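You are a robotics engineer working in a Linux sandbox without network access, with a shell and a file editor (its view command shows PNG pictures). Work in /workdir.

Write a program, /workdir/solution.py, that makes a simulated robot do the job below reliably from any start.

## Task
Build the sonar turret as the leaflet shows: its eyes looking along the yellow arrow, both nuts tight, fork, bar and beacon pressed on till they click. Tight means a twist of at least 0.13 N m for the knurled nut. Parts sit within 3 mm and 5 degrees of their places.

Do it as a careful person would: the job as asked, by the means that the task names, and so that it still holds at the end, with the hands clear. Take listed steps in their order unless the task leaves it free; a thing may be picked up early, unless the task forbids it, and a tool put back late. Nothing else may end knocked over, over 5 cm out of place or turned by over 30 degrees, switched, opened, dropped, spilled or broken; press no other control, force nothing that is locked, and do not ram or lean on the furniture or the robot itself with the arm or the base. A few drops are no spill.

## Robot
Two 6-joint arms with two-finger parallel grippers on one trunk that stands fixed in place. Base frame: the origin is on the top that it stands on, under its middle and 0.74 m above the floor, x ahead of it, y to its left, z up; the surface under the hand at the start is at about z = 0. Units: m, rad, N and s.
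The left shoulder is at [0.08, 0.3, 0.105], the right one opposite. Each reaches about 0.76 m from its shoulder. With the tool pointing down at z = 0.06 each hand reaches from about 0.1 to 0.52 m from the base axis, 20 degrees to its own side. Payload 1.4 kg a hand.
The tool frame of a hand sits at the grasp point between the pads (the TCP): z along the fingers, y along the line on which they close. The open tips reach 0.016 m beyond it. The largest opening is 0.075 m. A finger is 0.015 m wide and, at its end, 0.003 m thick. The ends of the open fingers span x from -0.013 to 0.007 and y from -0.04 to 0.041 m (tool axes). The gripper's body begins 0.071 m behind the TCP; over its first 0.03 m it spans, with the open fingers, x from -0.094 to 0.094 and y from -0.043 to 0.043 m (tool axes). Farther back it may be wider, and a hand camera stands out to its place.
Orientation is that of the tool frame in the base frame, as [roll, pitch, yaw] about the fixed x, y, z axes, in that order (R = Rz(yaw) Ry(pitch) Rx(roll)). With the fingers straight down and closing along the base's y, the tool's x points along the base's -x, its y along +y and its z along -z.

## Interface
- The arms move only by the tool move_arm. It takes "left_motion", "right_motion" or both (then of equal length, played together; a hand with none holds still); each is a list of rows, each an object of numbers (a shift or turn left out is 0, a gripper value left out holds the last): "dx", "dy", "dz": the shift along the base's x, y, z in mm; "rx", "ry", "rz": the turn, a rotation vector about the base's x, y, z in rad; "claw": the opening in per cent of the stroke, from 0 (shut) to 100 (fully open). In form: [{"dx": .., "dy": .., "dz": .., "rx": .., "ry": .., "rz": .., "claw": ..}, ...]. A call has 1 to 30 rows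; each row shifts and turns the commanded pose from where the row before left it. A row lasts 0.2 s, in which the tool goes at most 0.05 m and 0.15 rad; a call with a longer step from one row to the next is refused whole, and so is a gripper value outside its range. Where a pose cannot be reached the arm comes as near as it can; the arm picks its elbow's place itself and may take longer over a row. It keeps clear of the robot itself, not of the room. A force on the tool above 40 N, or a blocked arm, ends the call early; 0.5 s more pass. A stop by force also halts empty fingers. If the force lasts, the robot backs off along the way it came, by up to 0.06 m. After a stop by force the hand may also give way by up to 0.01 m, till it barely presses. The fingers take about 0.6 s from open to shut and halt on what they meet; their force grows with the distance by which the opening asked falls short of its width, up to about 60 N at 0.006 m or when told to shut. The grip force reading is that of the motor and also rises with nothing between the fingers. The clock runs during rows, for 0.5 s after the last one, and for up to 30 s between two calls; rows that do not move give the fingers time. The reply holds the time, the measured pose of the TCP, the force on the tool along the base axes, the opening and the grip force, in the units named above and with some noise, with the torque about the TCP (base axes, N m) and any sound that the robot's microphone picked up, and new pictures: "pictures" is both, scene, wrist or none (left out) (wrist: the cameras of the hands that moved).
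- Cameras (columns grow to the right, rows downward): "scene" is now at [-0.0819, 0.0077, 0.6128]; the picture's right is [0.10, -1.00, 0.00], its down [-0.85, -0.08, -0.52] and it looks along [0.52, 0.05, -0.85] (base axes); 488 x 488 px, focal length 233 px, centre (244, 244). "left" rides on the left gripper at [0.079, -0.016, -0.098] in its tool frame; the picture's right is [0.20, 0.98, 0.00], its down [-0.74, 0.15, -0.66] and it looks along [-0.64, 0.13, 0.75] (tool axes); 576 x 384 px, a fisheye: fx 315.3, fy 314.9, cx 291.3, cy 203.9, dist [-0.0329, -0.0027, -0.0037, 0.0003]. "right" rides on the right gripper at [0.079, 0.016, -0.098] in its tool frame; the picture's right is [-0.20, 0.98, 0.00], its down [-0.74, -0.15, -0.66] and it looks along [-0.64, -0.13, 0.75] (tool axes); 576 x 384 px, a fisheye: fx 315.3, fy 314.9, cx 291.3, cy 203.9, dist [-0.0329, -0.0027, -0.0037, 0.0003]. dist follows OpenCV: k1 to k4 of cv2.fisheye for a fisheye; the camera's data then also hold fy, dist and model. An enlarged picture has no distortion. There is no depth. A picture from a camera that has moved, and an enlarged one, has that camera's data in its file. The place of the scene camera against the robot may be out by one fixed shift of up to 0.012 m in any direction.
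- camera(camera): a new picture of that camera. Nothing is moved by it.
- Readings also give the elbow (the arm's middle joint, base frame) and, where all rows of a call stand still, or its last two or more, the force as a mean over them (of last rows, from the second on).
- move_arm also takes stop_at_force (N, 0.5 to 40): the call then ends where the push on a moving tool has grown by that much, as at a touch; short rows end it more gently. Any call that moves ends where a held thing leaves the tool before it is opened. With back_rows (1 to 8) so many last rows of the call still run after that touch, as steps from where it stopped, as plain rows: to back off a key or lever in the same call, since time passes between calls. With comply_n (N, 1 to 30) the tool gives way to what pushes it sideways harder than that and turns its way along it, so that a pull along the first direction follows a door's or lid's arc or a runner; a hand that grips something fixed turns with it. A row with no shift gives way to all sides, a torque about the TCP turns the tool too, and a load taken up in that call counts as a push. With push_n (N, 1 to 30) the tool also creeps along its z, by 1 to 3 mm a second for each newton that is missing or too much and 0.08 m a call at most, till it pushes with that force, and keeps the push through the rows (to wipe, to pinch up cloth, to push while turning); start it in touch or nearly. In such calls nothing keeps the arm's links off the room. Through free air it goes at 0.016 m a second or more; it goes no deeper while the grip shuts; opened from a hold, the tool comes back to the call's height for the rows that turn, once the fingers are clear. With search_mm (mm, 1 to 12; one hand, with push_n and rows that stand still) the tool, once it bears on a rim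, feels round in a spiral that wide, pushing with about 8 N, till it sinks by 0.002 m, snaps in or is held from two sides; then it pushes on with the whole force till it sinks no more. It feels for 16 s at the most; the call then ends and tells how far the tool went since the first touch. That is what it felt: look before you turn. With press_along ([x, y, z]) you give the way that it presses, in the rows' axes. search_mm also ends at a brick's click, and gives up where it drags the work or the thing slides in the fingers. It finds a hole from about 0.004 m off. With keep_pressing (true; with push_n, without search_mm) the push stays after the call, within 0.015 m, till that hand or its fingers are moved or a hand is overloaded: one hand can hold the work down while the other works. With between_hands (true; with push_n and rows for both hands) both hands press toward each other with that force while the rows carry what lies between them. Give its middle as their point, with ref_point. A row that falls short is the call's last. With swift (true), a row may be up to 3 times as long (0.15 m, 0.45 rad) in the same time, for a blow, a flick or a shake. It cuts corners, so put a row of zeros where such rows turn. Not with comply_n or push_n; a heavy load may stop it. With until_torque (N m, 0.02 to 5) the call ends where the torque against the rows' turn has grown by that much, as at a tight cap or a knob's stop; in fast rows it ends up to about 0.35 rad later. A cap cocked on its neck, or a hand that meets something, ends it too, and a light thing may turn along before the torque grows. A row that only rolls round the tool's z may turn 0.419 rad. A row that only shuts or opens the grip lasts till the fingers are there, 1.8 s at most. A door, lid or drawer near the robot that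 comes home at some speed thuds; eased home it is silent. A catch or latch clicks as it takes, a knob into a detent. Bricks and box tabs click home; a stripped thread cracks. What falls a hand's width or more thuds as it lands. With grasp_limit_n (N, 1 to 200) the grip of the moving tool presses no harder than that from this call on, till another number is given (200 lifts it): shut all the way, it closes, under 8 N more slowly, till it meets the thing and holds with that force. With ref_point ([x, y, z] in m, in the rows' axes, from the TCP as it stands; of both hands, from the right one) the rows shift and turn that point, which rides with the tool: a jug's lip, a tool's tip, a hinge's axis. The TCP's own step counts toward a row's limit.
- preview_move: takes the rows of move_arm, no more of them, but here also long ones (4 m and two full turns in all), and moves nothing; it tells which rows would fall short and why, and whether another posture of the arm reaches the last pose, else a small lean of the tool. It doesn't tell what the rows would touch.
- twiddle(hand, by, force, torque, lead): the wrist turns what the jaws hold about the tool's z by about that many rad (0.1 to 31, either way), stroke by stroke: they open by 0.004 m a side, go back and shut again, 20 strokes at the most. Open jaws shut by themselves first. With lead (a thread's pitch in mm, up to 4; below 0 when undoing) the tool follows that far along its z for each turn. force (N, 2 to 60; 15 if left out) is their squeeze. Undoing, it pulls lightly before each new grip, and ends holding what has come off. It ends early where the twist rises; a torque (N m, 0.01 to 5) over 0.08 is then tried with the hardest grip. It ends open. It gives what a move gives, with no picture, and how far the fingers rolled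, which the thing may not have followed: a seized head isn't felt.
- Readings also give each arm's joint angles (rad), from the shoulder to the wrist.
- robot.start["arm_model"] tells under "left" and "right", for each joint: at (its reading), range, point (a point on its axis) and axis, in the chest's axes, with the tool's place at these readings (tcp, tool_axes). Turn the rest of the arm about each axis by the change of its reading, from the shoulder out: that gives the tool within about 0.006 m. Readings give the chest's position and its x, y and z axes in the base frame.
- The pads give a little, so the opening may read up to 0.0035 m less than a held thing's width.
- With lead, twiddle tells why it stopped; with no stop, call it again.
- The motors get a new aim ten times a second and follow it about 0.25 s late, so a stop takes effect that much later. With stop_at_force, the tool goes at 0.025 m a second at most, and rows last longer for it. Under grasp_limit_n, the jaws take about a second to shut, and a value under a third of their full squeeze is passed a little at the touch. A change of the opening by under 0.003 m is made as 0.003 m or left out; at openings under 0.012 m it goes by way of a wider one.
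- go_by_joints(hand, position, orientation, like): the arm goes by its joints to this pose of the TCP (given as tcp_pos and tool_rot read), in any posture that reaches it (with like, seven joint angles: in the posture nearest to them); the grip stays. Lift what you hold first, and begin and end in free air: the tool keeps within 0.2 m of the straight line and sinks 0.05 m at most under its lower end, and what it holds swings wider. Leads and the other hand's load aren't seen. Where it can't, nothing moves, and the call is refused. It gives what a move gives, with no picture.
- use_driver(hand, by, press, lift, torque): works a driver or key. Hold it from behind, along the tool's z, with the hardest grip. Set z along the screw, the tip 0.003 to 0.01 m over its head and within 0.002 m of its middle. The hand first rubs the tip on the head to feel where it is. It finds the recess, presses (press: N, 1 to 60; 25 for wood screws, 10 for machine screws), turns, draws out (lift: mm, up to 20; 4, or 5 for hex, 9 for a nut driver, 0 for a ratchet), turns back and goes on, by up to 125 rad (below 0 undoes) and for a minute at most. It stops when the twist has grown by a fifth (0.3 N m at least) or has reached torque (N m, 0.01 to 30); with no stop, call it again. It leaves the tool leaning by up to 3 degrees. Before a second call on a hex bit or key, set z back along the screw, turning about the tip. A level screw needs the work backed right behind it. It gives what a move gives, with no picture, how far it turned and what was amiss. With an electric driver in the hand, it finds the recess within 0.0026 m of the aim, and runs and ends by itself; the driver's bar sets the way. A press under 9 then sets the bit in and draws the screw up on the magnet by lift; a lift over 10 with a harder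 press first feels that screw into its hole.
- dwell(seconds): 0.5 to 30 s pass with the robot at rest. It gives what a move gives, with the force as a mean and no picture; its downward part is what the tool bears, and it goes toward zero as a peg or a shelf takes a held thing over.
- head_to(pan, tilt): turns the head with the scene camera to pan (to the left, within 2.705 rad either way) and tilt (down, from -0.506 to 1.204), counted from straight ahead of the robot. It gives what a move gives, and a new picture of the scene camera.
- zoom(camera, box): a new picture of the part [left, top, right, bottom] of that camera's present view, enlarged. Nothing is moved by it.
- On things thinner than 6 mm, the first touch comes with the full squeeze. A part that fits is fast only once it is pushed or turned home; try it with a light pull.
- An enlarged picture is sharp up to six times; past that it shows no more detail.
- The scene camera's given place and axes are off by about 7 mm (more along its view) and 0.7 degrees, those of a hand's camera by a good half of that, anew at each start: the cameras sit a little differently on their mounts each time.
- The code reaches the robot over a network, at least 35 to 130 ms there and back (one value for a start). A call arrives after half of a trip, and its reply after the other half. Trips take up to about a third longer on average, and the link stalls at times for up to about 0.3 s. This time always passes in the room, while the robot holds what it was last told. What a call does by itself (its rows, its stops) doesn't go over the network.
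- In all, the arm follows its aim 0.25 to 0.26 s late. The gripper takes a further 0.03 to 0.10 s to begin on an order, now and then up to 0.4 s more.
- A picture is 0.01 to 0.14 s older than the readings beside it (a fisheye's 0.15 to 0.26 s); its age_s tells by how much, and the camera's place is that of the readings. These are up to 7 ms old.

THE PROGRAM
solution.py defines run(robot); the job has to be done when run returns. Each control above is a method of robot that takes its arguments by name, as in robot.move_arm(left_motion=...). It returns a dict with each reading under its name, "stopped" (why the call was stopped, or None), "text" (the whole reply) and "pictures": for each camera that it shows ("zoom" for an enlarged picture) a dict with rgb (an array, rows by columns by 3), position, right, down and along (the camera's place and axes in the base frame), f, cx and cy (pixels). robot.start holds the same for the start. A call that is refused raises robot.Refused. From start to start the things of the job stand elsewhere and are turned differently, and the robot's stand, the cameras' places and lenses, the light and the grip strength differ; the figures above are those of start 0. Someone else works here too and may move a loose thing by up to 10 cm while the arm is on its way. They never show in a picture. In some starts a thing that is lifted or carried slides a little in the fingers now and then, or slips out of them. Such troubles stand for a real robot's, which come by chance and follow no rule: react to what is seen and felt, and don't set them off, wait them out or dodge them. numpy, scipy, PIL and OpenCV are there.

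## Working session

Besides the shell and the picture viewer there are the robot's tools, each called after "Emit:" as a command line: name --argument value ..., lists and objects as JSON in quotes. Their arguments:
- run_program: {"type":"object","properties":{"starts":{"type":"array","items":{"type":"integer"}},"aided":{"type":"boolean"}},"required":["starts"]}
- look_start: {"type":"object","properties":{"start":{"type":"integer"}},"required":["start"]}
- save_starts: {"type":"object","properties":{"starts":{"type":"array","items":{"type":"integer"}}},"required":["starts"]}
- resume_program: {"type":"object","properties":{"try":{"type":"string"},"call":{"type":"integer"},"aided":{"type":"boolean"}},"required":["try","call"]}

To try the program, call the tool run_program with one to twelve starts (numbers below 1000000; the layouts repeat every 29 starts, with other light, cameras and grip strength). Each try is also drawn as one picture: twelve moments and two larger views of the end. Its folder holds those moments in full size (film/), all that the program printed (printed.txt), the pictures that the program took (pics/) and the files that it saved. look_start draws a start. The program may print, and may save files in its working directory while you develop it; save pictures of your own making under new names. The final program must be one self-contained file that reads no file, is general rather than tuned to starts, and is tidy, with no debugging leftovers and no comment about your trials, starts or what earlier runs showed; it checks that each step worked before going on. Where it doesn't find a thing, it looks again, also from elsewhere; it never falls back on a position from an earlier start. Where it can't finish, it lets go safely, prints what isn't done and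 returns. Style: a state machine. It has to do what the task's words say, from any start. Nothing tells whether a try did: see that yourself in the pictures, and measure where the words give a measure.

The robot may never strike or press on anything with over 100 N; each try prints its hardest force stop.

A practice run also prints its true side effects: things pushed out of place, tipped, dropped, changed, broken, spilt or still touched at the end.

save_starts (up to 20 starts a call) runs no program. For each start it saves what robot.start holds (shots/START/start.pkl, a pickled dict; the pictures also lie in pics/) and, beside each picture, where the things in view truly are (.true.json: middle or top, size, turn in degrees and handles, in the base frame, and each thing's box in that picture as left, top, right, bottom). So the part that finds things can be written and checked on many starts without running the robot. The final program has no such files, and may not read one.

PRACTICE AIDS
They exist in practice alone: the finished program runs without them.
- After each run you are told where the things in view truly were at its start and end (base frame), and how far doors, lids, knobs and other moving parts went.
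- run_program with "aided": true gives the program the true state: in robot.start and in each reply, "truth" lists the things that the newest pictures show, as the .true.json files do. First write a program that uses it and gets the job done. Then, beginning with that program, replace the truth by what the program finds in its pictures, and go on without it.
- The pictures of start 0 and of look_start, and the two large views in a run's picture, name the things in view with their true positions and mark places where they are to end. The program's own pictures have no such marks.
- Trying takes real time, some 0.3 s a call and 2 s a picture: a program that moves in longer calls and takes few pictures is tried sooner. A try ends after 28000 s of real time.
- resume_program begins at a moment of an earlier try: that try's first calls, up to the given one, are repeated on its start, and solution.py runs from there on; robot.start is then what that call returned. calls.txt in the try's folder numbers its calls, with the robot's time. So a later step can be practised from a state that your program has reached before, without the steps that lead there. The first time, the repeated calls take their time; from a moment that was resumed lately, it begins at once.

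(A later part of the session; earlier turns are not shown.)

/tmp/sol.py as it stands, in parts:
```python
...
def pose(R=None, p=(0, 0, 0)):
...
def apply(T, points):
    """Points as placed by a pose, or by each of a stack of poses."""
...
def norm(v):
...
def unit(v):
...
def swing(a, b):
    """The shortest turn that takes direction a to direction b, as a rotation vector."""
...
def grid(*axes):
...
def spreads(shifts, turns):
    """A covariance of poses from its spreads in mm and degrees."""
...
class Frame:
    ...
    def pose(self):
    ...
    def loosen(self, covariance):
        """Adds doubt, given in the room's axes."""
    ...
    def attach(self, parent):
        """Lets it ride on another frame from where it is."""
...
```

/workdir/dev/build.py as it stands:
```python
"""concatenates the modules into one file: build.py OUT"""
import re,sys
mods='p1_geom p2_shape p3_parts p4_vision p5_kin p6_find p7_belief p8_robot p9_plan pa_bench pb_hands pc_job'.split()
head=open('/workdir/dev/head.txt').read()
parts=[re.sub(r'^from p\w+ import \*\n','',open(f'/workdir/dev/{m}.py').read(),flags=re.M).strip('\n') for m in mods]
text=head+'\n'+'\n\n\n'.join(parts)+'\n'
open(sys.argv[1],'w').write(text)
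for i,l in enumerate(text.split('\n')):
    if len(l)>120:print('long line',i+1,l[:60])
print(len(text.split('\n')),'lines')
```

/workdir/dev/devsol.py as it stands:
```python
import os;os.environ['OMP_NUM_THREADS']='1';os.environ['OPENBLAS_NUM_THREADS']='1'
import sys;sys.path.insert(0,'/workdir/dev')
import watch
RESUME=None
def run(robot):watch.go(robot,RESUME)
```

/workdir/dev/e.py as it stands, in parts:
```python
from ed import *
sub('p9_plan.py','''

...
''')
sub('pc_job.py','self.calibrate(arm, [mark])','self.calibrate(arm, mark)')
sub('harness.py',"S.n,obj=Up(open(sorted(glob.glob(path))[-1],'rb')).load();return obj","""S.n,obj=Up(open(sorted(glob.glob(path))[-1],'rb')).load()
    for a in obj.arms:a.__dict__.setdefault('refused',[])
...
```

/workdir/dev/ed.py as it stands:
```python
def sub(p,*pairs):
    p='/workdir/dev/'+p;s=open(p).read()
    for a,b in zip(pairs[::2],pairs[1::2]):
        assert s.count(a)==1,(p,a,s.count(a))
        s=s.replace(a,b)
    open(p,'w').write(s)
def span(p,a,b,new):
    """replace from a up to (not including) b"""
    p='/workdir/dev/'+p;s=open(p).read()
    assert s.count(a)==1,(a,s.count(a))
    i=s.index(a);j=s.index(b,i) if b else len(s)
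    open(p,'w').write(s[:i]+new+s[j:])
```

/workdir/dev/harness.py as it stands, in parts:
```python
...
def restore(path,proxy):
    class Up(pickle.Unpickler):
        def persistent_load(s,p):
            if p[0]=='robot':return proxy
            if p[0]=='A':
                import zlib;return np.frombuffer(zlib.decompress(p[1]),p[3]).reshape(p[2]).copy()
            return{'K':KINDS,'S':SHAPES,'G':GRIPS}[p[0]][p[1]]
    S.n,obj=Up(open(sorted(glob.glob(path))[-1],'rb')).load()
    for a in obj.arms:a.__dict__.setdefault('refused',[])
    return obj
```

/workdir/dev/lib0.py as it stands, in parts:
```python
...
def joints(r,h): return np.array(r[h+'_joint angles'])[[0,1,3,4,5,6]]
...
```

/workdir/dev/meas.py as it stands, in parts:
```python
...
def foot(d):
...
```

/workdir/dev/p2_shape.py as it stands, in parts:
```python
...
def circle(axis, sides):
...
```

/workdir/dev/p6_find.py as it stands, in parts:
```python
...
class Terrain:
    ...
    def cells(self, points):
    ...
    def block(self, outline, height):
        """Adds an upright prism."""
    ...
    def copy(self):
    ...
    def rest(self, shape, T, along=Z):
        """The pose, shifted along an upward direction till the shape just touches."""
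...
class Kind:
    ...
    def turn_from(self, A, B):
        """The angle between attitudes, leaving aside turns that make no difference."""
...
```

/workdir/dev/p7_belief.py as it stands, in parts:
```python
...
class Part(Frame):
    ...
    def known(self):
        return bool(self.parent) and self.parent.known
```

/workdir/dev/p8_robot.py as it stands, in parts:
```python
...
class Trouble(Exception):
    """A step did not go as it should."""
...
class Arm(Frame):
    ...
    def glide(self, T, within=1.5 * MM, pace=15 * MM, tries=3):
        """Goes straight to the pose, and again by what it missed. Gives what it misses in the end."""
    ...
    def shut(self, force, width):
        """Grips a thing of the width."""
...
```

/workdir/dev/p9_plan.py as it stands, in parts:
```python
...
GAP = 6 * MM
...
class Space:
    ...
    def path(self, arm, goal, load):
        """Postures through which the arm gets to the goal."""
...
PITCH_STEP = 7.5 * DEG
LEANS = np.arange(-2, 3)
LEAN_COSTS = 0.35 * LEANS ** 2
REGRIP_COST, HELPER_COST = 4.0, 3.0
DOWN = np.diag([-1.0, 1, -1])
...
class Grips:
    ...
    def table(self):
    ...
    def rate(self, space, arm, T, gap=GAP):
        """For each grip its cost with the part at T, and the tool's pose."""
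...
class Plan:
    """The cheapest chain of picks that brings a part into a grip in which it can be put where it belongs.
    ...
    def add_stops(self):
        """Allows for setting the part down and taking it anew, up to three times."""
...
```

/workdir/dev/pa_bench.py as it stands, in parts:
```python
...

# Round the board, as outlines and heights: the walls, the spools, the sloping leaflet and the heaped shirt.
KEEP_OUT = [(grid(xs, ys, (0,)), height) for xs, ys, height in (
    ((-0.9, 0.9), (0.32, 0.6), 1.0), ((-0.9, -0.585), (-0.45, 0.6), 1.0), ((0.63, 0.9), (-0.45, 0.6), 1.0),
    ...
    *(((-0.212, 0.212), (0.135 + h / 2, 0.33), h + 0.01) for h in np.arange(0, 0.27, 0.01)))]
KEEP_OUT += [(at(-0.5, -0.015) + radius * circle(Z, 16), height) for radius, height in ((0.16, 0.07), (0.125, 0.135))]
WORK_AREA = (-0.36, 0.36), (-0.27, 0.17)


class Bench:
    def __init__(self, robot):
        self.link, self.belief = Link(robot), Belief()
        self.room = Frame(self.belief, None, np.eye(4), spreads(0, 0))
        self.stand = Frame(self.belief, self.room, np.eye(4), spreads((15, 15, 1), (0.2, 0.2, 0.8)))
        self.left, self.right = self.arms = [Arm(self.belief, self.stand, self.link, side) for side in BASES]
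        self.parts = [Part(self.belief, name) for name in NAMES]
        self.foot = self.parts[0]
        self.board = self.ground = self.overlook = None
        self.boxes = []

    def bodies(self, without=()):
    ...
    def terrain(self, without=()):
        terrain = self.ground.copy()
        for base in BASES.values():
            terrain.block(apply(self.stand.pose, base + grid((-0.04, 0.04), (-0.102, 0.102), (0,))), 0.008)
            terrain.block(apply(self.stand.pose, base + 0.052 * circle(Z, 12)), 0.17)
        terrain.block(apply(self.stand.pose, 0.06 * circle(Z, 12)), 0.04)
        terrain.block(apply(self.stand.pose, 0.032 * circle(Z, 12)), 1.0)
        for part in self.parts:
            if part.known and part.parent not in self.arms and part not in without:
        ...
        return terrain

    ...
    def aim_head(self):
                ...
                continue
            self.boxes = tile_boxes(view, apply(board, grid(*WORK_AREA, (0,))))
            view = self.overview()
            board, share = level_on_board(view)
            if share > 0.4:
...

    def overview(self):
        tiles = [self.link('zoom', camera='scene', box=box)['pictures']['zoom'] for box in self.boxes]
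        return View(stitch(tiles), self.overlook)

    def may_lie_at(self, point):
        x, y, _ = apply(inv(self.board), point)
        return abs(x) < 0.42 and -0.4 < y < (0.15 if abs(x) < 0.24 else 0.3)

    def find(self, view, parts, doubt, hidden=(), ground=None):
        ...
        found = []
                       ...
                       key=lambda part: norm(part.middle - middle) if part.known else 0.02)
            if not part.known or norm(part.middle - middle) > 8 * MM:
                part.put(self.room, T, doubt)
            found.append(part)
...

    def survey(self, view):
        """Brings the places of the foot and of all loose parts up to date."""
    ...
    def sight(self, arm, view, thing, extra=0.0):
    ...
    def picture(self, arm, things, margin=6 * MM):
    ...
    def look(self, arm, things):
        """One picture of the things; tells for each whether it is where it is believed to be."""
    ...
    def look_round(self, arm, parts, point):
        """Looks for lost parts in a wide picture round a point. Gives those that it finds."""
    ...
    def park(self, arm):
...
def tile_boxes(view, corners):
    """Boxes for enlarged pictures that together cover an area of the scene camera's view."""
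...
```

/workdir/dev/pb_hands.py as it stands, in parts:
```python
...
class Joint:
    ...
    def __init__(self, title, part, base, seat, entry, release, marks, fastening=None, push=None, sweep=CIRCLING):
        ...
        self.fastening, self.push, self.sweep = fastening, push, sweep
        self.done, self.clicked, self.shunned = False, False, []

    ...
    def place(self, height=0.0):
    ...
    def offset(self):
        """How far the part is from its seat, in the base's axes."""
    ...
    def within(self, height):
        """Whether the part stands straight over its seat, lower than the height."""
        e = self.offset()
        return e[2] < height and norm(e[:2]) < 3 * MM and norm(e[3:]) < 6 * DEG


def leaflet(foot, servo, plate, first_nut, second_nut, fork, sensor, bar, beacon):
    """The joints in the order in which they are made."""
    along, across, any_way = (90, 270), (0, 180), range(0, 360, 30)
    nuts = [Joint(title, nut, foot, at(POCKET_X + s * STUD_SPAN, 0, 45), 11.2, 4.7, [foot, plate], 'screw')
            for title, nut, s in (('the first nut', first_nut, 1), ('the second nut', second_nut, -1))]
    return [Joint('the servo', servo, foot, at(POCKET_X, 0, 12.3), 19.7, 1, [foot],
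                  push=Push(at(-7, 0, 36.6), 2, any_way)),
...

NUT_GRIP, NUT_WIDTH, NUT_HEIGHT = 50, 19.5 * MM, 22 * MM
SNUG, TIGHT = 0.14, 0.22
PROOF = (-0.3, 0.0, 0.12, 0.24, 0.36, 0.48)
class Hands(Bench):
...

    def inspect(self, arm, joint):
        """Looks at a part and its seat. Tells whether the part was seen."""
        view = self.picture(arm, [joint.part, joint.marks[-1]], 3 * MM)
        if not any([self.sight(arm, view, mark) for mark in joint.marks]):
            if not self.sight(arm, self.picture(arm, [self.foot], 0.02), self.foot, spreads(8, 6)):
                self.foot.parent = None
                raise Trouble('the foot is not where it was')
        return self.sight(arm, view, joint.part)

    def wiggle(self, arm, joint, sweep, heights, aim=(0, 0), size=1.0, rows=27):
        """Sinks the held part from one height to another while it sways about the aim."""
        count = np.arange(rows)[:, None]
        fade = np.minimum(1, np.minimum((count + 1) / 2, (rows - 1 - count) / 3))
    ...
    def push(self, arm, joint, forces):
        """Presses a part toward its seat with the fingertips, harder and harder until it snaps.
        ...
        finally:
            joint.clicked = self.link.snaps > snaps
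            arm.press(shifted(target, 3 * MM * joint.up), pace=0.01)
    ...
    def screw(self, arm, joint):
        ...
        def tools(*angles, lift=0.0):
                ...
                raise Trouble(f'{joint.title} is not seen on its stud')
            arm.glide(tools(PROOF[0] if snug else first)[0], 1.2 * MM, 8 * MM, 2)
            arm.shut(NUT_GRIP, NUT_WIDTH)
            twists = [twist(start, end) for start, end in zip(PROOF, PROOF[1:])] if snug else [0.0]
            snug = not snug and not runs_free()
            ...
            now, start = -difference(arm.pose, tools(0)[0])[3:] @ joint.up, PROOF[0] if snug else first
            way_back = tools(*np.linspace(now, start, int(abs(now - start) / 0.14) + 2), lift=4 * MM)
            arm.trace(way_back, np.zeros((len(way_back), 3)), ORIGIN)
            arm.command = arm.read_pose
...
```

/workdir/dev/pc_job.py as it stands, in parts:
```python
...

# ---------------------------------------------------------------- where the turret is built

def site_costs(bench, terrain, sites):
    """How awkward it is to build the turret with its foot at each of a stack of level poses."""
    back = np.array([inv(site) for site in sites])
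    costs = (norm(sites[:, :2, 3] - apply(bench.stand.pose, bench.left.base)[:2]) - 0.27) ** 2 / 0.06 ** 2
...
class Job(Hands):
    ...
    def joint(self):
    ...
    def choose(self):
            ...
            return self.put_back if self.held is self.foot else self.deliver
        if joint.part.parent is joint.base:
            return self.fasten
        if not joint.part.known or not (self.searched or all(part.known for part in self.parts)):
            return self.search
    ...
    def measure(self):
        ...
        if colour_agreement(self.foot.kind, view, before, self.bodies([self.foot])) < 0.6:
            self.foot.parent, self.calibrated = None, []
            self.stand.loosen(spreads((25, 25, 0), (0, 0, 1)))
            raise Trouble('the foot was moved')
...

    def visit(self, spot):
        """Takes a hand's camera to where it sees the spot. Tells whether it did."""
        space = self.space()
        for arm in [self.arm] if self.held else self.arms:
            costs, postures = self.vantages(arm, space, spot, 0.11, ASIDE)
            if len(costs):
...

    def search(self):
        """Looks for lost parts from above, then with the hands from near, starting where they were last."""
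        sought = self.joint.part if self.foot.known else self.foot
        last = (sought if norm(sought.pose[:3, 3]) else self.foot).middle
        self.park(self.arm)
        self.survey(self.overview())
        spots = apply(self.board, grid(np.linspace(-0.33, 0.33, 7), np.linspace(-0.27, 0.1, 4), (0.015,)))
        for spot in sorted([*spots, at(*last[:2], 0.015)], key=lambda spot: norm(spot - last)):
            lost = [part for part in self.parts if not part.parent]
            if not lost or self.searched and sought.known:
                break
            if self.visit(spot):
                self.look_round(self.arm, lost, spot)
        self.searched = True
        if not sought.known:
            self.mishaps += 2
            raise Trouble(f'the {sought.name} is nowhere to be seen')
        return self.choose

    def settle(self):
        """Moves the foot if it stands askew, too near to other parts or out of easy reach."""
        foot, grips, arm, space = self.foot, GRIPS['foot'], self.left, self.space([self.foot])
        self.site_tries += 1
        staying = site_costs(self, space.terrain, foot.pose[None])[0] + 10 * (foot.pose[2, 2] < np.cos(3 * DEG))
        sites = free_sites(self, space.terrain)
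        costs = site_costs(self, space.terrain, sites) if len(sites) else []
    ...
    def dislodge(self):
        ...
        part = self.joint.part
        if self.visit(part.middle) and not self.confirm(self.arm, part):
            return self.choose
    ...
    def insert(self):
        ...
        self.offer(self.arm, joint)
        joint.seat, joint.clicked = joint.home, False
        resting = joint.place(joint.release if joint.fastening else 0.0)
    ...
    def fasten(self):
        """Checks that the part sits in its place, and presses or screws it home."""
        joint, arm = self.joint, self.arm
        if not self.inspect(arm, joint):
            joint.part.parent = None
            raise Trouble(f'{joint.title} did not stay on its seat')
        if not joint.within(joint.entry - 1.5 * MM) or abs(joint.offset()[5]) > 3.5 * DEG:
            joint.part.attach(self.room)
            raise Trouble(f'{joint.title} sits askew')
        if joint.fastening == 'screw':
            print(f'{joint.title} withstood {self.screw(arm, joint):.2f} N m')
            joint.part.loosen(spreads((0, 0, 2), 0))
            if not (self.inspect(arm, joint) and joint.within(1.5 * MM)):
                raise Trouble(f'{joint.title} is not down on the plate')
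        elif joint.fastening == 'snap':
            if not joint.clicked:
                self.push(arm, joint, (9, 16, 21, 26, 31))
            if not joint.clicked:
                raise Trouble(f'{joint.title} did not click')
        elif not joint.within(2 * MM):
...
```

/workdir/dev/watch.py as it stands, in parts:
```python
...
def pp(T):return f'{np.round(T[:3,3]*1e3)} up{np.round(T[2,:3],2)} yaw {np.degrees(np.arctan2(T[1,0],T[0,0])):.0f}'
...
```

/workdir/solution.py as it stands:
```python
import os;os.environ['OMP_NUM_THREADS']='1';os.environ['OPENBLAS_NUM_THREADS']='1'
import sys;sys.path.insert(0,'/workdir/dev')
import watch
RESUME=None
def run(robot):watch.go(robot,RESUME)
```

```bash
cd /workdir; sed -n 110,230p dev/p6_find.py
```

```text
    def __init__(self, name, colour, area, ups, alike=(), twins=(), is_round=False):
        self.name, self.shape, self.colour, self.is_round = name, SHAPES[name], colour, is_round
        self.area, self.ups = area * MM ** 2, unit(ups)
        bulk = max(self.shape.solids, key=lambda solid: solid.radius).centre
        self.alike = [np.eye(4)] + [turn(np.pi * axis) for axis in alike]
        self.twins = [np.eye(4)] + [turn(np.pi * axis, bulk) for axis in twins]
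        self.coloured = np.array([solid.colour == colour for solid in self.shape.solids] + [False])

    @functools.cache
    def attitudes(self, leaning):
        """Turns in which it may lie: flat, or else leaning on something."""
        leans = [lean * d for lean in (0.4, 0.8) for d in circle(Z, 4)] if leaning else [ORIGIN]
        found = []
        for up, lean, yaw in itertools.product(self.ups, leans, np.arange(0, 360, 15) * DEG):
            R = rot(yaw * Z) @ rot(lean) @ rot(swing(up, Z))
            if not found or self.turn_from(np.array(found), R).min() > 10 * DEG:
                found.append(R)
        return found

    def turn_from(self, A, B):
        """The angle between attitudes, leaving aside turns that make no difference."""
        if self.is_round:
            return np.arccos(np.clip(A[..., :3, 2] @ B[:3, 2], -1, 1))
        traces = [(A[..., :3, :3] * (B[:3, :3] @ S[:3, :3])).sum((-1, -2)) for S in self.alike]
        return np.arccos(np.clip((np.max(traces, 0) - 1) / 2, -1, 1))


KINDS = {kind.name: kind for kind in (
    Kind('foot', 'grey', 12000, [Z], twins=[Z]),
    Kind('servo', 'blue', 1700, [Z, Y, -Y, (0.96, 0, 0.27), (-0.96, 0, 0.27)], twins=[X, Y, Z]),
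    Kind('plate', 'steel', 2700, [Z], alike=[Z]),
    Kind('nut', 'brass', 350, [Z, -Z, Y], twins=[X], is_round=True),
    Kind('fork', 'orange', 1200, [(0, 1, -0.07), Z], alike=[Z]),
    Kind('sensor', 'blue', 800, [Y, -Y, (0, 0.39, 0.92), (0, 0.45, -0.89)], twins=[Y]),
    Kind('bar', 'orange', 1100, [Z, Y], alike=[Z], twins=[X]),
    Kind('beacon', 'red', 280, [(0, 1, -0.05)], is_round=True))}


def silhouettes(view, bodies, border=2):
    mask = np.zeros(view.size[::-1], np.uint8)
    for shape, T in bodies:
        for solid in shape.solids:
            seen = apply(inv(view.T) @ T, solid.vertices)
            if seen[:, 2].min() > 0.02:
                cv2.fillConvexPoly(mask, cv2.convexHull(view.pixels(seen).astype(np.int32)), 1)
    return cv2.dilate(mask, np.ones((2 * border + 1,) * 2)) > 0


def colour_agreement(kind, view, T, others=()):
    """How well the places where the part would show its colour match those where the view does."""
    back = inv(view.T)
    corners = view.project(apply(T, kind.shape.vertices))
    low, high = corners.min(0), corners.max(0)
    pixels = grid(*np.linspace(low - (high - low) * 0.1, high + (high - low) * 0.1, 36).T)
    pixels = pixels[view.shows(pixels)]
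    which = cast([(kind.shape, back @ T)] + [(s, back @ P) for s, P in others], view.rays(pixels))[1]
    free = which < len(kind.shape.solids)
    expected = kind.coloured[which[free]]
    seen = view.mask(kind.colour)[tuple(np.round(pixels[free]).astype(int).T[::-1])]
    return (expected & seen).sum() / max((expected | seen).sum(), 1)


def best_fit(kind, view, poses, reach, others=(), tries=5):
    """The best of several rough poses, each slid by up to reach (m) and fitted: (merit, pose)."""
    per_mm = view.f * MM / norm(apply(poses[0], kind.shape.centre) - view.T[:3, 3])
    scale = max(1, round(per_mm * 1.2))
    ranked = slide(view, kind.shape, poses, others, reach * per_mm / MM, scale)
    ranked = sorted(ranked[:3 * tries], key=lambda r: -r[0] - 0.3 * colour_agreement(kind, view, r[1], others))
    results = [(0.0, poses[0])]
    for _, T in ranked[:tries]:
        T, share, *_ = fit(kind.shape, T, view, others, (2 * scale + 1, scale + 2, 3, 2), spreads(10, 17))
        results.append((0.6 * share + 0.4 * colour_agreement(kind, view, T, others), T))
    return max(results, key=lambda result: result[0])


def recognise(kind, view, patch, ground, others=(), leaning=False):
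    """The pose that best explains a patch of the part's colour: (merit, pose)."""
    ray = view.T[:3, :3] @ view.rays(patch.mean(0))
    middle = Shape([s for s in kind.shape.solids if s.colour == kind.colour]).centre
    spot = view.on_level(patch.mean(0), 0.02)
    poses = [ground.rest(kind.shape, pose(R, spot - R @ middle), -ray) for R in kind.attitudes(leaning)]
    near = view.around(spot, kind.shape.radius + 0.03)
    merit, T = best_fit(kind, near, poses, 0.25 * kind.shape.radius + 3 * MM, others, 12 if leaning else 5)
    return merit, ground.rest(kind.shape, T, -ray)


def detect(view, names, ground, known, allowed):
    """Finds the named parts among what the known bodies leave unexplained, at places that
    allowed(point) accepts. Gives (name, pose, merit) for those that it finds."""
    names, known, found = list(names), list(known), []
    for colour in ('grey', 'steel', 'blue', 'orange', 'red', 'brass'):
        tried = {}
        while kinds := {KINDS[name] for name in names if KINDS[name].colour == colour}:
            mask = view.mask(colour) & ~silhouettes(view, known)
            for patch in blobs(mask, int(view.f / 50) if colour == 'grey' else 3):
                spot = view.on_level(patch.mean(0), 0.02)
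                area = len(patch) * (apply(inv(view.T), spot)[2] / view.f) ** 2
                near = [(s, P) for s, P in known if norm(apply(P, s.centre) - spot) < s.radius + 0.05]
                for kind in kinds:
                    key = kind.name, len(patch), *patch[0]
                    if key not in tried and allowed(spot) and 0.15 < area / kind.area < 2.4:
                        tried[key] = recognise(kind, view, patch, ground, near), (kind, view, patch, ground, near)
            if max((merit for (merit, _), _ in tried.values()), default=1) < SURE:
                for key, (flat, case) in tried.items():
                    if case:
                        tried[key] = max(flat, recognise(*case, leaning=True), key=lambda r: r[0]), None
            best = max(tried, key=lambda key: tried[key][0][0], default=None)
            if best is None or tried[best][0][0] < PLAUSIBLE:
                break
            merit, T = tried[best][0]
            names.remove(best[0])
            found.append((best[0], T, merit))
            known.append((SHAPES[best[0]], T))
            tried = {key: tried[key] for key in tried if key[1:] != best[1:] and key[0] in names}
    return found
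```

```bash
cd /workdir/dev; python - <<'E'
from ed import *
sub('p9_plan.py',"""LEANS = np.arange(-2, 3)
LEAN_COSTS = 0.35 * LEANS ** 2
""","""LEANS, LEAN_COSTS = np.arange(-4, 5), np.array([9, 6, 1.4, 0.35, 0, 0.35, 1.4, 6, 9])
""")
E
cat > t4.py <<'E'
import sys,os;sys.path.insert(0,'/workdir/dev');os.chdir('/tmp')
from watch import *
job=restore('/workdir/runs/052_start12/ck_414*',None)
for p in job.parts[1:]:
    if p.parent is job.room:p.parent=None
print(pp(job.foot.pose))
extra={'servo':[-Z],'plate':[Y],'nut':[],'fork':[-Z,X],'sensor':[X],'bar':[(0.3,0,-1),X],'beacon':[-Z]}
F=job.foot.pose
for k in map(int,sys.argv[1].split(',')):
  jt=job.joints[k]
  for p in job.parts[1:]:p.parent=None
  for j in job.joints[:k]:j.part.put(j.base,j.place(),spreads(1,1))
  ups=list(jt.part.kind.ups)+list(unit(extra[jt.part.name])) if extra[jt.part.name] else jt.part.kind.ups
  print(jt.title,[np.round(u,1).tolist() for u in ups])
  for yaw in range(0,360,45):
    job.foot.put(job.room,pose(rot(yaw*DEG*Z),(0.33,0.33,0.003)),spreads(1,1))
    space=job.space([jt.part])
    placing = jt.grips.rate(space, job.left, jt.place(jt.release), GAP / 2)[0]
    plan=Plan(jt.grips, space, {job.left: placing, job.right: placing + np.inf},pose(np.eye(3),(0.3,0.1,0.03)))
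    if not plan.stops:plan.add_stops()
    out=[]
    for up in ups:
        cs=[]
        for y in (0,100,200,290):
            T=space.terrain.rest(jt.part.shape,pose(rot(y*DEG*Z)@rot(swing(up,Z)),(0.22,0.12,0.03)))
            cs.append((jt.grips.rate(space,job.left,T)[0]+jt.grips.table[2]+plan.onward[job.left]).min())
        out.append(' '.join(f'{c:3.0f}' for c in cs))
    print(f'  {yaw:3d} ',' | '.join(out),flush=True)
E
cd ..; (OMP_NUM_THREADS=1 python dev/t4.py 5,0,1 > /tmp/a.txt 2>&1 &  OMP_NUM_THREADS=1 python dev/t4.py 2,4,6,7 > /tmp/b.txt 2>&1; wait); cat /tmp/a.txt /tmp/b.txt
```

```text
[310. 161.  13.] up[-0.03  0.02  1.  ] yaw 133
the sensor [[0.0, 1.0, 0.0], [-0.0, -1.0, -0.0], [0.0, 0.4, 0.9], [0.0, 0.5, -0.9], [1.0, 0.0, 0.0]]
    0    7   7   6   6 |  15  18  21  17 |   2   2   1   2 |  12  12  12  12 |  11  11  14  12
   45    5   5   3   3 |  16  18  21  17 |   1   1   2   1 |   9   9   8   9 |   7   8  10   8
   90    5   5   5   4 |  15  18  21  17 |   1   1   5   1 |   9   9   8   8 |   8   7  10   8
  135    5   5   3   4 |  15  18  21  17 |   1   1   3   1 |   9   9   8   8 |   8   8  10   8
  180    6   6   6   6 |  15  18  21  17 |   2   2   1   2 |  11  11  11  12 |  11  11  13  11
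  225    7   7   6   6 |   3   3   4   3 |   5   5   1   1 |  12  12  11  11 |  11  11  13  11
  270    7   6   5   6 |   3   3   4   3 |   5   5   1   1 |  11  11  11  11 |  10  10  13  11
  315    7   7   6   6 |   3   3   3   3 |   5   5   1   1 |  12  12  11  11 |  11  11  13  11
the servo [[0.0, 0.0, 1.0], [0.0, 1.0, 0.0], [-0.0, -1.0, -0.0], [1.0, 0.0, 0.3], [-1.0, 0.0, 0.3], [-0.0, -0.0, -1.0]]
    0    0   3   0   0 |   7   6   5   6 |   4   5   7   6 |   3   6   5   4 |   2   2   1   3 |  10  10  10  10
   45    0   2   0   0 |   7   5   4   4 |   6   6   7   6 |   3   6   5   3 |   2   2   1   2 |   9   9  11  11
   90    0   0   0   0 |   7   6   6   6 |   6   6   7   6 |   1   5   3   2 |   5   1   2   5 |  11  11  11  12
  135    1   0   0   3 |   7   4   5   4 |   6   6   7   6 |   1   2   1   2 |   6   2   5   6 |   9   9  11  11
  180    2   0   0   3 |   7   6   5   5 |   5   6   7   6 |   1   2   1   5 |   6   3   5   6 |  10  10  10  11
  225    2   0   0   2 |   7   6   6   6 |   3   4   7   4 |   1   2   1   4 |   6   2   5   6 |  11  11   9  10
  270    0   0   0   0 |   7   6   6   6 |   6   6   7   6 |   1   5   2   2 |   5   1   2   5 |  11  11  11  12
  315    0   2   0   0 |   7   6   6   6 |   4   5   7   4 |   2   6   5   3 |   2   2   1   3 |  11  11   9   9
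the plate [[0.0, 0.0, 1.0], [0.0, 1.0, 0.0]]
    0    2   2   2   2 | inf inf inf inf
   45    2   2   2   2 | inf inf inf inf
   90    2   2   2   2 | inf inf inf inf
  135    2   2   2   2 | inf inf inf inf
  180    2   2   2   2 | inf inf inf inf
  225    2   2   2   2 | inf inf inf inf
  270    2   2   2   2 | inf inf inf inf
  315    2   2   2   2 | inf inf inf inf
[310. 161.  13.] up[-0.03  0.02  1.  ] yaw 133
the first nut [[0.0, 0.0, 1.0], [-0.0, -0.0, -1.0], [0.0, 1.0, 0.0]]
    0    0   0   0   0 |   9   9   9   9 |   2   1   1   1
   45    0   0   0   0 |   9   9   9   9 |   2   1   1   1
   90    0   0   0   0 |   9   9   9   9 |   2   1   1   1
  135    0   0   0   0 |   9   9   9   9 |   2   1   1   1
  180    0   0   0   0 |   9   9   9   9 |   2   1   1   1
  225    0   0   0   0 |   9   9   9   9 |   2   1   1   1
  270    0   0   0   0 |   9   9   9   9 |   2   1   1   1
  315    0   0   0   0 |   9   9   9   9 |   2   1   1   1
the fork [[0.0, 1.0, -0.1], [0.0, 0.0, 1.0], [-0.0, -0.0, -1.0], [1.0, 0.0, 0.0]]
    0    8   8   4   4 |   0   0   0   0 |   9  10   9  10 |   1  10   2  10
   45    3   2   2   2 |   0   0   0   0 |   8   8   8   8 |   2   9   2   2
   90    3   3   6   2 |   0   0   0   0 |   8   8   8   8 |   2   9 inf   2
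  135    2   2   2   2 |   0   0   0   0 |   8   8   7   8 |   2   8   2   2
  180    8   8   4   4 |   0   0   0   0 |   9  10   9  10 |   1  10   2  10
  225    3   2   2   2 |   0   0   0   0 |   8   8   8   8 |   2   9   2   2
  270    3   3   6   2 |   0   0   0   0 |   8   8   8   8 |   2   9 inf   2
  315    2   2   2   2 |   0   0   0   0 |   8   8   7   8 |   2   8   2   2
the bar [[0.0, 0.0, 1.0], [0.0, 1.0, 0.0], [0.3, 0.0, -1.0], [1.0, 0.0, 0.0]]
    0    0   0   0   0 |   8   8   4   4 |  21  12  13  20 |   1   3   1   6
   45    0   0   0   0 |   4   3   2   2 |  18   9   9  17 |   1   2   1   1
   90    1   1   1   1 |   3   3   7   3 |  18   9  10  16 |   2   9   9   2
  135    1   0   1   0 |   3   3   2   2 |  17   9  10  16 |   1   2   1   1
  180    0   0   0   0 |   8   8   4   4 |  21  12  13  20 |   1   3   1   6
  225    0   0   0   0 |   4   3   2   2 |  18   9   9  17 |   1   2   1   1
  270    1   1   1   1 |   3   3   7   3 |  18   9  10  16 |   2   9   9   2
  315    1   0   1   0 |   3   3   2   2 |  17   9  10  16 |   1   2   1   1
the beacon [[0.0, 1.0, -0.0], [-0.0, -0.0, -1.0]]
    0    2   1   1   1 |   6   6   6   6
   45    2   1   1   1 |   6   6   6   6
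   90    2   1   1   1 |   6   6   6   6
  135    2   1   1   1 |   6   6   6   6
  180    2   1   1   1 |   6   6   6   6
  225    2   1   1   1 |   6   6   6   6
  270    2   1   1   1 |   6   6   6   6
  315    2   1   1   1 |   6   6   6   6
```

```bash
cd /workdir/dev; python - <<'E'
from ed import *
sub('pb_hands.py',
"self.done, self.clicked, self.shunned = False, False, []","self.done, self.caught, self.shunned = False, False, []",
"""        return e[2] < height and norm(e[:2]) < 3 * MM and norm(e[3:]) < 6 * DEG
""","""        return e[2] < height and norm(e[:2]) < 3 * MM and norm(e[3:]) < 6 * DEG

    def is_on(self):
        \"\"\"Whether the part is in its opening. One that has caught hold there cannot be far off.\"\"\"
        e = self.offset()
        if self.caught:
            return norm(e[:2]) < 8 * MM and abs(e[2]) < self.entry + 3 * MM
        return self.within(self.entry - 1.5 * MM) and abs(e[5]) < 3.5 * DEG
""",
"NUT_GRIP, NUT_WIDTH, NUT_HEIGHT = 50, 19.5 * MM, 22 * MM","NUT_GRIP, NUT_WIDTH, NUT_HEIGHT, OVER_NUT = 50, 19.5 * MM, 22 * MM, 13 * MM",
"joint.clicked = self.link.snaps > snaps","joint.caught = self.link.snaps > snaps",
"""            arm.glide(tools(PROOF[0] if snug else first)[0], 1.2 * MM, 8 * MM, 2)
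            arm.shut(NUT_GRIP, NUT_WIDTH)
""","""            start = PROOF[0] if snug else first
            arm.glide(tools(start, lift=OVER_NUT)[0], 2.5 * MM, 8 * MM, 2)
            if arm.glide(tools(start)[0], 1.2 * MM, 8 * MM, 2) > 4 * MM:
                raise Trouble(f'the fingers do not get round {joint.title}')
            arm.shut(NUT_GRIP, NUT_WIDTH)
            joint.caught = True
""",
"""            way_back = tools(*np.linspace(now, start, int(abs(now - start) / 0.14) + 2), lift=4 * MM)
""","""            way_back = tools(now, now, *np.linspace(now, start, int(abs(now - start) / 0.14) + 2), lift=OVER_NUT)
""")
span('pb_hands.py',"    def inspect(self, arm, joint):","    def wiggle(",'''    def inspect(self, arm, joint):
        """Looks at a part and its seat, and for the foot if that has slid. Tells whether the part was seen."""
        for _ in range(2):
            view = self.picture(arm, [joint.part, joint.marks[-1]], 3 * MM)
            if any([self.sight(arm, view, mark) for mark in joint.marks]):
                return self.sight(arm, view, joint.part)
            self.foot.loosen(spreads((8, 8, 0.5), (0.5, 0.5, 6)))
            self.look(arm, [self.foot])
        self.foot.parent = None
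        raise Trouble('the foot is not where it was')

''')
sub('pc_job.py',
"""        if joint.part.parent is joint.base:
            return self.fasten
""","""        if joint.part.parent is joint.base or joint.part.known and joint.caught and joint.is_on():
            return self.fasten
""",
"""    def visit(self, spot):
        \"\"\"Takes a hand's camera to where it sees the spot. Tells whether it did.\"\"\"
        space = self.space()
        for arm in [self.arm] if self.held else self.arms:
""","""    def visit(self, spot, arms):
        \"\"\"Takes the camera of one of the arms to where it sees the spot. Tells whether it did.\"\"\"
        space = self.space()
        for arm in arms:
""",
"            if self.visit(spot):\n","            if self.visit(spot, [self.arm] if self.held else self.arms):\n",
"if self.visit(part.middle) and","if self.visit(part.middle, self.arms) and",
"joint.seat, joint.clicked = joint.home, False","joint.seat, joint.caught = joint.home, False",
"""        joint, arm = self.joint, self.arm
        if not self.inspect(arm, joint):
            joint.part.parent = None
            raise Trouble(f'{joint.title} did not stay on its seat')
        if not joint.within(joint.entry - 1.5 * MM) or abs(joint.offset()[5]) > 3.5 * DEG:
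            joint.part.attach(self.room)
            raise Trouble(f'{joint.title} sits askew')
""","""        joint, arm = self.joint, self.left
        joint.part.attach(joint.base)
        seen = norm(arm.middle - joint.part.middle) < 0.1 and self.inspect(arm, joint)
        if not (seen and joint.is_on()):
            joint.part.loosen(spreads(2, 3))
            if not (self.visit(joint.part.middle, [arm]) and self.inspect(arm, joint)):
                joint.part.attach(self.room)
                joint.part.parent = None
                raise Trouble(f'{joint.title} did not stay on its seat')
        if not joint.is_on():
            joint.part.attach(self.room)
            raise Trouble(f'{joint.title} sits askew')
""",
"self.inspect(arm, joint) and joint.within(1.5 * MM)","self.inspect(arm, joint) and joint.within(3 * MM)",
"""            if not joint.clicked:
                self.push(arm, joint, (9, 16, 21, 26, 31))
            if not joint.clicked:
""","""            if not joint.caught:
                self.push(arm, joint, (9, 16, 21, 26, 31))
            if not joint.caught:
""",
"""        staying = site_costs(self, space.terrain, foot.pose[None])[0] + 10 * (foot.pose[2, 2] < np.cos(3 * DEG))
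""","""        under = space.terrain.heights[tuple(space.terrain.cells(apply(foot.pose, SOLES)).T)]
        askew = foot.pose[2, 2] < np.cos(3 * DEG) or np.ptp(under) > MM
        staying = site_costs(self, space.terrain, foot.pose[None])[0] + 10 * askew
""",
"""# ---------------------------------------------------------------- where the turret is built
""","""# ---------------------------------------------------------------- where the turret is built

SOLES = grid((-52, 52), (-32, 32), (0,)) * MM

""")
E
grep -n -A14 'def make_foot' p3_parts.py; grep -n 'parent = None' p*.py
```

```text
15:def make_foot():
16-    arrow = outline_mark([(-11.2, -24, 10.15), (11.2, -24, 10.15), (0, -39, 10.15)], Z)
17-    rim = square_mark((POCKET_X - 21.7, POCKET_X + 21.7), (-11.7, 11.7), 32)
18-    solids = [box((-70, 70), (-42, 42), (0, 10.1), 'grey', 1.6, arrow),
19-              box((-60, 60), (-42.2, -41), (1.3, 8.8), 'yellow')]
20-    solids += [lathe(at(x, y), [(4, -3), (4, 0)], 'black', sides=8) for x, y in grid((-58, 58), (-30, 30))]
21-    solids += frame((23.6, 13.6), (20.7, 10.7), (10.1, 32), 'black', POCKET_X, rim)
22-    for s in SIDES:
23-        base = at(POCKET_X + s * STUD_SPAN)
24-        solids += [lathe(base, [(6, 10.1), (6, 41)], 'steel'),
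25-                   lathe(base, [(2.5, 41), (2.5, 55.2), (1.5, 56.2)], 'steel', sides=12)]
26-    return Shape(solids)
27-
28-
29-def make_servo():
pa_bench.py:163:                part.parent = None
pa_bench.py:173:        part.parent = None
pb_hands.py:146:        self.foot.parent = None
pc_job.py:80:                mark.parent = None
pc_job.py:273:                joint.part.parent = None
pc_job.py:305:            part.parent = None
```

```bash
cd /workdir/dev; python - <<'E'
from ed import *
import re
sub('pc_job.py',"grid((-52, 52), (-32, 32), (0,))","grid((-58, 58), (-30, 30), (0,))",
"""                joint.part.attach(self.room)
                joint.part.parent = None
""","""                joint.part.lose()
""",
"""            part.attach(self.room)
            part.parent = None
""","""            part.lose()
""",
"mark.parent = None","mark.lose()",
"""            self.foot.parent, self.calibrated = None, []
""","""            self.foot.lose()
            self.calibrated.clear()
""")
sub('pb_hands.py',"self.foot.parent = None","self.foot.lose()")
sub('pa_bench.py',"""                part.parent = None
                if not""","""                part.lose()
                if not""","""        part.parent = None
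        return False""","""        part.lose()
        return False""")
sub('p7_belief.py',"""        return bool(self.parent) and self.parent.known
""","""        return bool(self.parent) and self.parent.known

    def lose(self):
        \"\"\"Keeps only the place where it was last.\"\"\"
        self.parent, self.local = None, self.pose
""")
sub('pa_bench.py',
"""# Round the board, as outlines and heights: the walls, the spools, the sloping leaflet and the heaped shirt.
""","""# Round the board, as outlines and heights: the walls, the spools and the sloping leaflet.
""",
"""KEEP_OUT += [(at(-0.5, -0.015) + radius * circle(Z, 16), height) for radius, height in ((0.16, 0.07), (0.125, 0.135))]
WORK_AREA = (-0.36, 0.36), (-0.27, 0.17)
""","""SHIRT = at(-0.5, -0.015)
WORK_AREA, DESK = ((-0.36, 0.36), (-0.27, 0.17)), ((-0.52, 0.48), (-0.36, 0.28))
""",
"""        self.board = self.ground = self.overlook = None
        self.boxes = []
""","""        self.board = self.ground = self.scene = self.overlook = None
        self.area, self.boxes = WORK_AREA, []
""",
"""        terrain = self.ground.copy()
""","""        terrain, shirt = self.ground.copy(), apply(self.board, SHIRT)
        wanted_there = any(part.known and norm(part.middle - shirt) < 0.22 for part in self.parts)
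        for radius, height in [(0.07, 0.09)] if wanted_there else [(0.16, 0.07), (0.125, 0.135)]:
            terrain.block(shirt + radius * circle(Z, 16), height)
""",
"""            self.boxes = tile_boxes(view, apply(board, grid(*WORK_AREA, (0,))))
            view = self.overview()
""","""            self.scene = view, board
            view = self.overview()
""",
"""        tiles = [self.link('zoom', camera='scene', box=box)['pictures']['zoom'] for box in self.boxes]
""","""        view, board = self.scene
        boxes = tile_boxes(view, apply(board, grid(*self.area, (0,))))
        tiles = [self.link('zoom', camera='scene', box=box)['pictures']['zoom'] for box in boxes]
""",
"        self.area, self.boxes = WORK_AREA, []\n","        self.area = WORK_AREA\n",
"return abs(x) < 0.42 and -0.4 < y","return self.area[0][0] - 0.06 < x < self.area[0][1] + 0.06 and -0.4 < y",
"""            if not part.known or norm(part.middle - middle) > 8 * MM:
""","""            if any(other.parent is part for other in self.parts):
                T = min((T @ twin for twin in part.kind.twins), key=lambda T: part.kind.turn_from(T, part.pose))
            if not part.known or norm(part.middle - middle) > 8 * MM:
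""")
span('pc_job.py',"    def search(self):","    def settle(",'''    def search(self):
        """Looks for lost parts from above, then with the hands from near, starting where they were last.
        If the one that is needed does not turn up, later searches cover the whole desk."""
        sought = self.joint.part if self.foot.known else self.foot
        last = (sought if norm(sought.pose[:3, 3]) else self.foot).middle
        self.park(self.arm)
        self.survey(self.overview())
        lines = [np.linspace(low + 0.03, high - 0.03, round((high - low) / 0.11)) for low, high in self.area]
        spots = apply(self.board, grid(*lines, (0.015,)))
        for spot in sorted([*spots, at(*last[:2], 0.015)], key=lambda spot: norm(spot - last)):
            lost = [part for part in self.parts if not part.parent]
            if not lost or self.searched and sought.known:
                break
            if self.visit(spot, [self.arm] if self.held else self.arms):
                self.look_round(self.arm, lost, spot)
        self.searched = True
        if not sought.known:
            self.area = DESK
            self.mishaps += 2
            raise Trouble(f'the {sought.name} is nowhere to be seen')
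        return self.choose

''')
sub('harness.py',"""    for a in obj.arms:a.__dict__.setdefault('refused',[])
""","")
E
cd /workdir; cp dev/devsol.py solution.py
```

```text
(no output)
```

Emit:
run_program --starts '[12]'

```text
start 12: the program ran to its end; ended at 1011 s after 623 calls; force stops 0; side effects: none; picture: runs/055_start12/film.png
truly, at the start (base frame, m): turret foot middle [0.305, 0.149, 0.039], turned 136.0 degrees; blue pan servo middle [0.471, 0.063, 0.034], turned -138.0 degrees; clamp plate middle [0.476, 0.177, 0.025], turned -137.0 degrees; sonar sensor middle [0.076, 0.13, 0.008], turned -92.0 degrees; knurled nut middle [0.349, 0.234, 0.017], turned 107.0 degrees; knurled nut middle [0.46, 0.276, 0.017], turned 22.0 degrees; sensor fork middle [0.348, -0.038, 0.018], turned 88.0 degrees; top bar middle [0.242, -0.128, 0.019], turned 169.0 degrees; red beacon middle [0.14, -0.048, 0.02], turned 160.0 degrees; turret parts board middle [0.355, 0.072, 0.013], turned -137.0 degrees; leaflet middle [0.511, -0.098, 0.133], turned -137.0 degrees; teal club t-shirt middle [0.695, 0.439, 0.043], its own corners (two of the hem, then the upper outer ends) [[0.779, 0.532, 0.009], [0.692, 0.413, 0.002], [0.69, 0.582, 0.003], [0.797, 0.453, 0.001]], the middle of its top edge [0.583, 0.367, 0.011], 13% lying open
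truly, at the end (base frame, m): turret foot middle [0.315, 0.341, 0.03], turned -136.0 degrees; blue pan servo middle [0.322, 0.348, 0.038], turned -136.0 degrees; clamp plate middle [0.322, 0.348, 0.046], turned -136.0 degrees; sonar sensor middle [0.312, 0.345, 0.082], turned -137.0 degrees; knurled nut middle [0.293, 0.32, 0.054], turned 69.0 degrees; knurled nut middle [0.351, 0.375, 0.054], turned -15.0 degrees; sensor fork middle [0.315, 0.341, 0.078], turned 43.0 degrees; top bar middle [0.315, 0.341, 0.105], turned -137.0 degrees; red beacon middle [0.315, 0.341, 0.122], turned 131.0 degrees
the first nut withstood 0.33 N m
the second nut withstood 0.30 N m
fetch: the left fingers closed to 42 mm, not 39 mm
The turret is built.
```

```bash
cd /workdir; python dev/build.py /workdir/solution.py; wc solution.py; cp solution.py safety1.py; head -30 solution.py
```

```text
2335 lines
  2334  14411 116623 solution.py
"""Builds the sonar turret: servo, plate, two nuts, fork, sensor, bar and beacon, in the leaflet's order.

The parts are found by fitting models of them to the cameras' pictures, and a Kalman filter joins all
sightings with the errors of the arms. The job itself is the state machine Job, at the end of the file.
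"""

import collections
import copy
import functools
import itertools

import cv2
import numpy as np
from scipy.linalg import block_diag
from scipy.spatial import ConvexHull
from scipy.spatial.transform import Rotation

MM = 0.001
DEG = np.pi / 180
X, Y, Z = np.eye(3)


# ---------------------------------------------------------------- rigid motions

def rot(vector):
    return cv2.Rodrigues(np.asarray(vector, float))[0]


def rotvec(R):
    return Rotation.from_matrix(R[:3, :3]).as_rotvec()
```

Emit:
run_program --starts '[10,14]'

```text
start 10: the program ran to its end; ended at 920 s after 557 calls; force stops 0; side effects: none; picture: runs/056_start10/film.png
truly, at the start (base frame, m): turret foot middle [0.309, 0.108, 0.041], turned -135.0 degrees; blue pan servo middle [0.221, 0.134, 0.034], turned -92.0 degrees; clamp plate middle [0.458, 0.186, 0.025], turned -135.0 degrees; sonar sensor middle [0.288, 0.244, 0.008], turned 35.0 degrees; knurled nut middle [0.443, 0.037, 0.017], turned -35.0 degrees; knurled nut middle [0.56, 0.245, 0.006], turned 25.0 degrees; sensor fork middle [0.148, 0.052, 0.021], turned 16.0 degrees; top bar middle [0.241, -0.117, 0.019], turned 18.0 degrees; red beacon middle [0.362, -0.04, 0.02], turned -153.0 degrees; turret parts board middle [0.341, 0.077, 0.013], turned -135.0 degrees; leaflet middle [0.504, -0.087, 0.133], turned -135.0 degrees; teal club t-shirt middle [0.695, 0.439, 0.043], its own corners (two of the hem, then the upper outer ends) [[0.779, 0.532, 0.009], [0.692, 0.413, 0.002], [0.69, 0.582, 0.003], [0.797, 0.453, 0.001]], the middle of its top edge [0.583, 0.367, 0.011], 13% lying open
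truly, at the end (base frame, m): turret foot middle [0.336, 0.393, 0.03], turned -135.0 degrees; blue pan servo middle [0.343, 0.4, 0.038], turned -135.0 degrees; clamp plate middle [0.343, 0.399, 0.046], turned -135.0 degrees; sonar sensor middle [0.333, 0.396, 0.082], turned -135.0 degrees; knurled nut middle [0.315, 0.372, 0.054], turned -21.0 degrees; knurled nut middle [0.372, 0.428, 0.054], turned -12.0 degrees; sensor fork middle [0.336, 0.393, 0.078], turned 45.0 degrees; top bar middle [0.336, 0.393, 0.105], turned 45.0 degrees; red beacon middle [0.336, 0.393, 0.122], turned -174.0 degrees
the first nut withstood 0.31 N m
the second nut withstood 0.29 N m
The turret is built.

start 14: the program ran to its end; ended at 477 s after 300 calls; force stops 0; side effects: none; picture: runs/056_start14/film.png
truly, at the start (base frame, m): turret foot middle [0.231, 0.192, 0.036], turned 71.0 degrees; blue pan servo middle [0.159, -0.026, 0.034], turned 53.0 degrees; clamp plate middle [0.454, 0.186, 0.025], turned -134.0 degrees; sonar sensor middle [0.148, 0.104, 0.011], turned 106.0 degrees; knurled nut middle [0.326, 0.013, 0.017], turned -83.0 degrees; sensor fork middle [0.121, 0.044, 0.017], turned -64.0 degrees; top bar middle [0.43, 0.075, 0.019], turned -111.0 degrees; red beacon middle [0.23, -0.076, 0.02], turned 156.0 degrees; turret parts board middle [0.34, 0.075, 0.013], turned -134.0 degrees; leaflet middle [0.507, -0.086, 0.133], turned -134.0 degrees; teal club t-shirt middle [0.695, 0.439, 0.043], its own corners (two of the hem, then the upper outer ends) [[0.779, 0.532, 0.009], [0.692, 0.413, 0.002], [0.69, 0.582, 0.003], [0.797, 0.453, 0.001]], the middle of its top edge [0.583, 0.367, 0.011], 13% lying open
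truly, at the end (base frame, m): turret foot middle [0.314, 0.345, 0.03], turned -152.0 degrees; blue pan servo middle [0.323, 0.35, 0.038], turned -152.0 degrees; clamp plate middle [0.322, 0.349, 0.046], turned -152.0 degrees; sonar sensor middle [0.148, 0.104, 0.011], turned 106.0 degrees; knurled nut middle [0.684, 0.142, 0.006], turned 34.0 degrees; knurled nut middle [0.287, 0.331, 0.054], turned -84.0 degrees; sensor fork middle [0.121, 0.044, 0.017], turned -64.0 degrees; top bar middle [0.43, 0.075, 0.019], turned -111.0 degrees; red beacon middle [0.23, -0.076, 0.02], turned 153.0 degrees
the first nut withstood 0.38 N m
dislodge: there is no way to take the second nut
dislodge: there is no way to take the second nut
dislodge: there is no way to take the second nut
Not done: the second nut, the fork, the sensor, the bar, the beacon.
```

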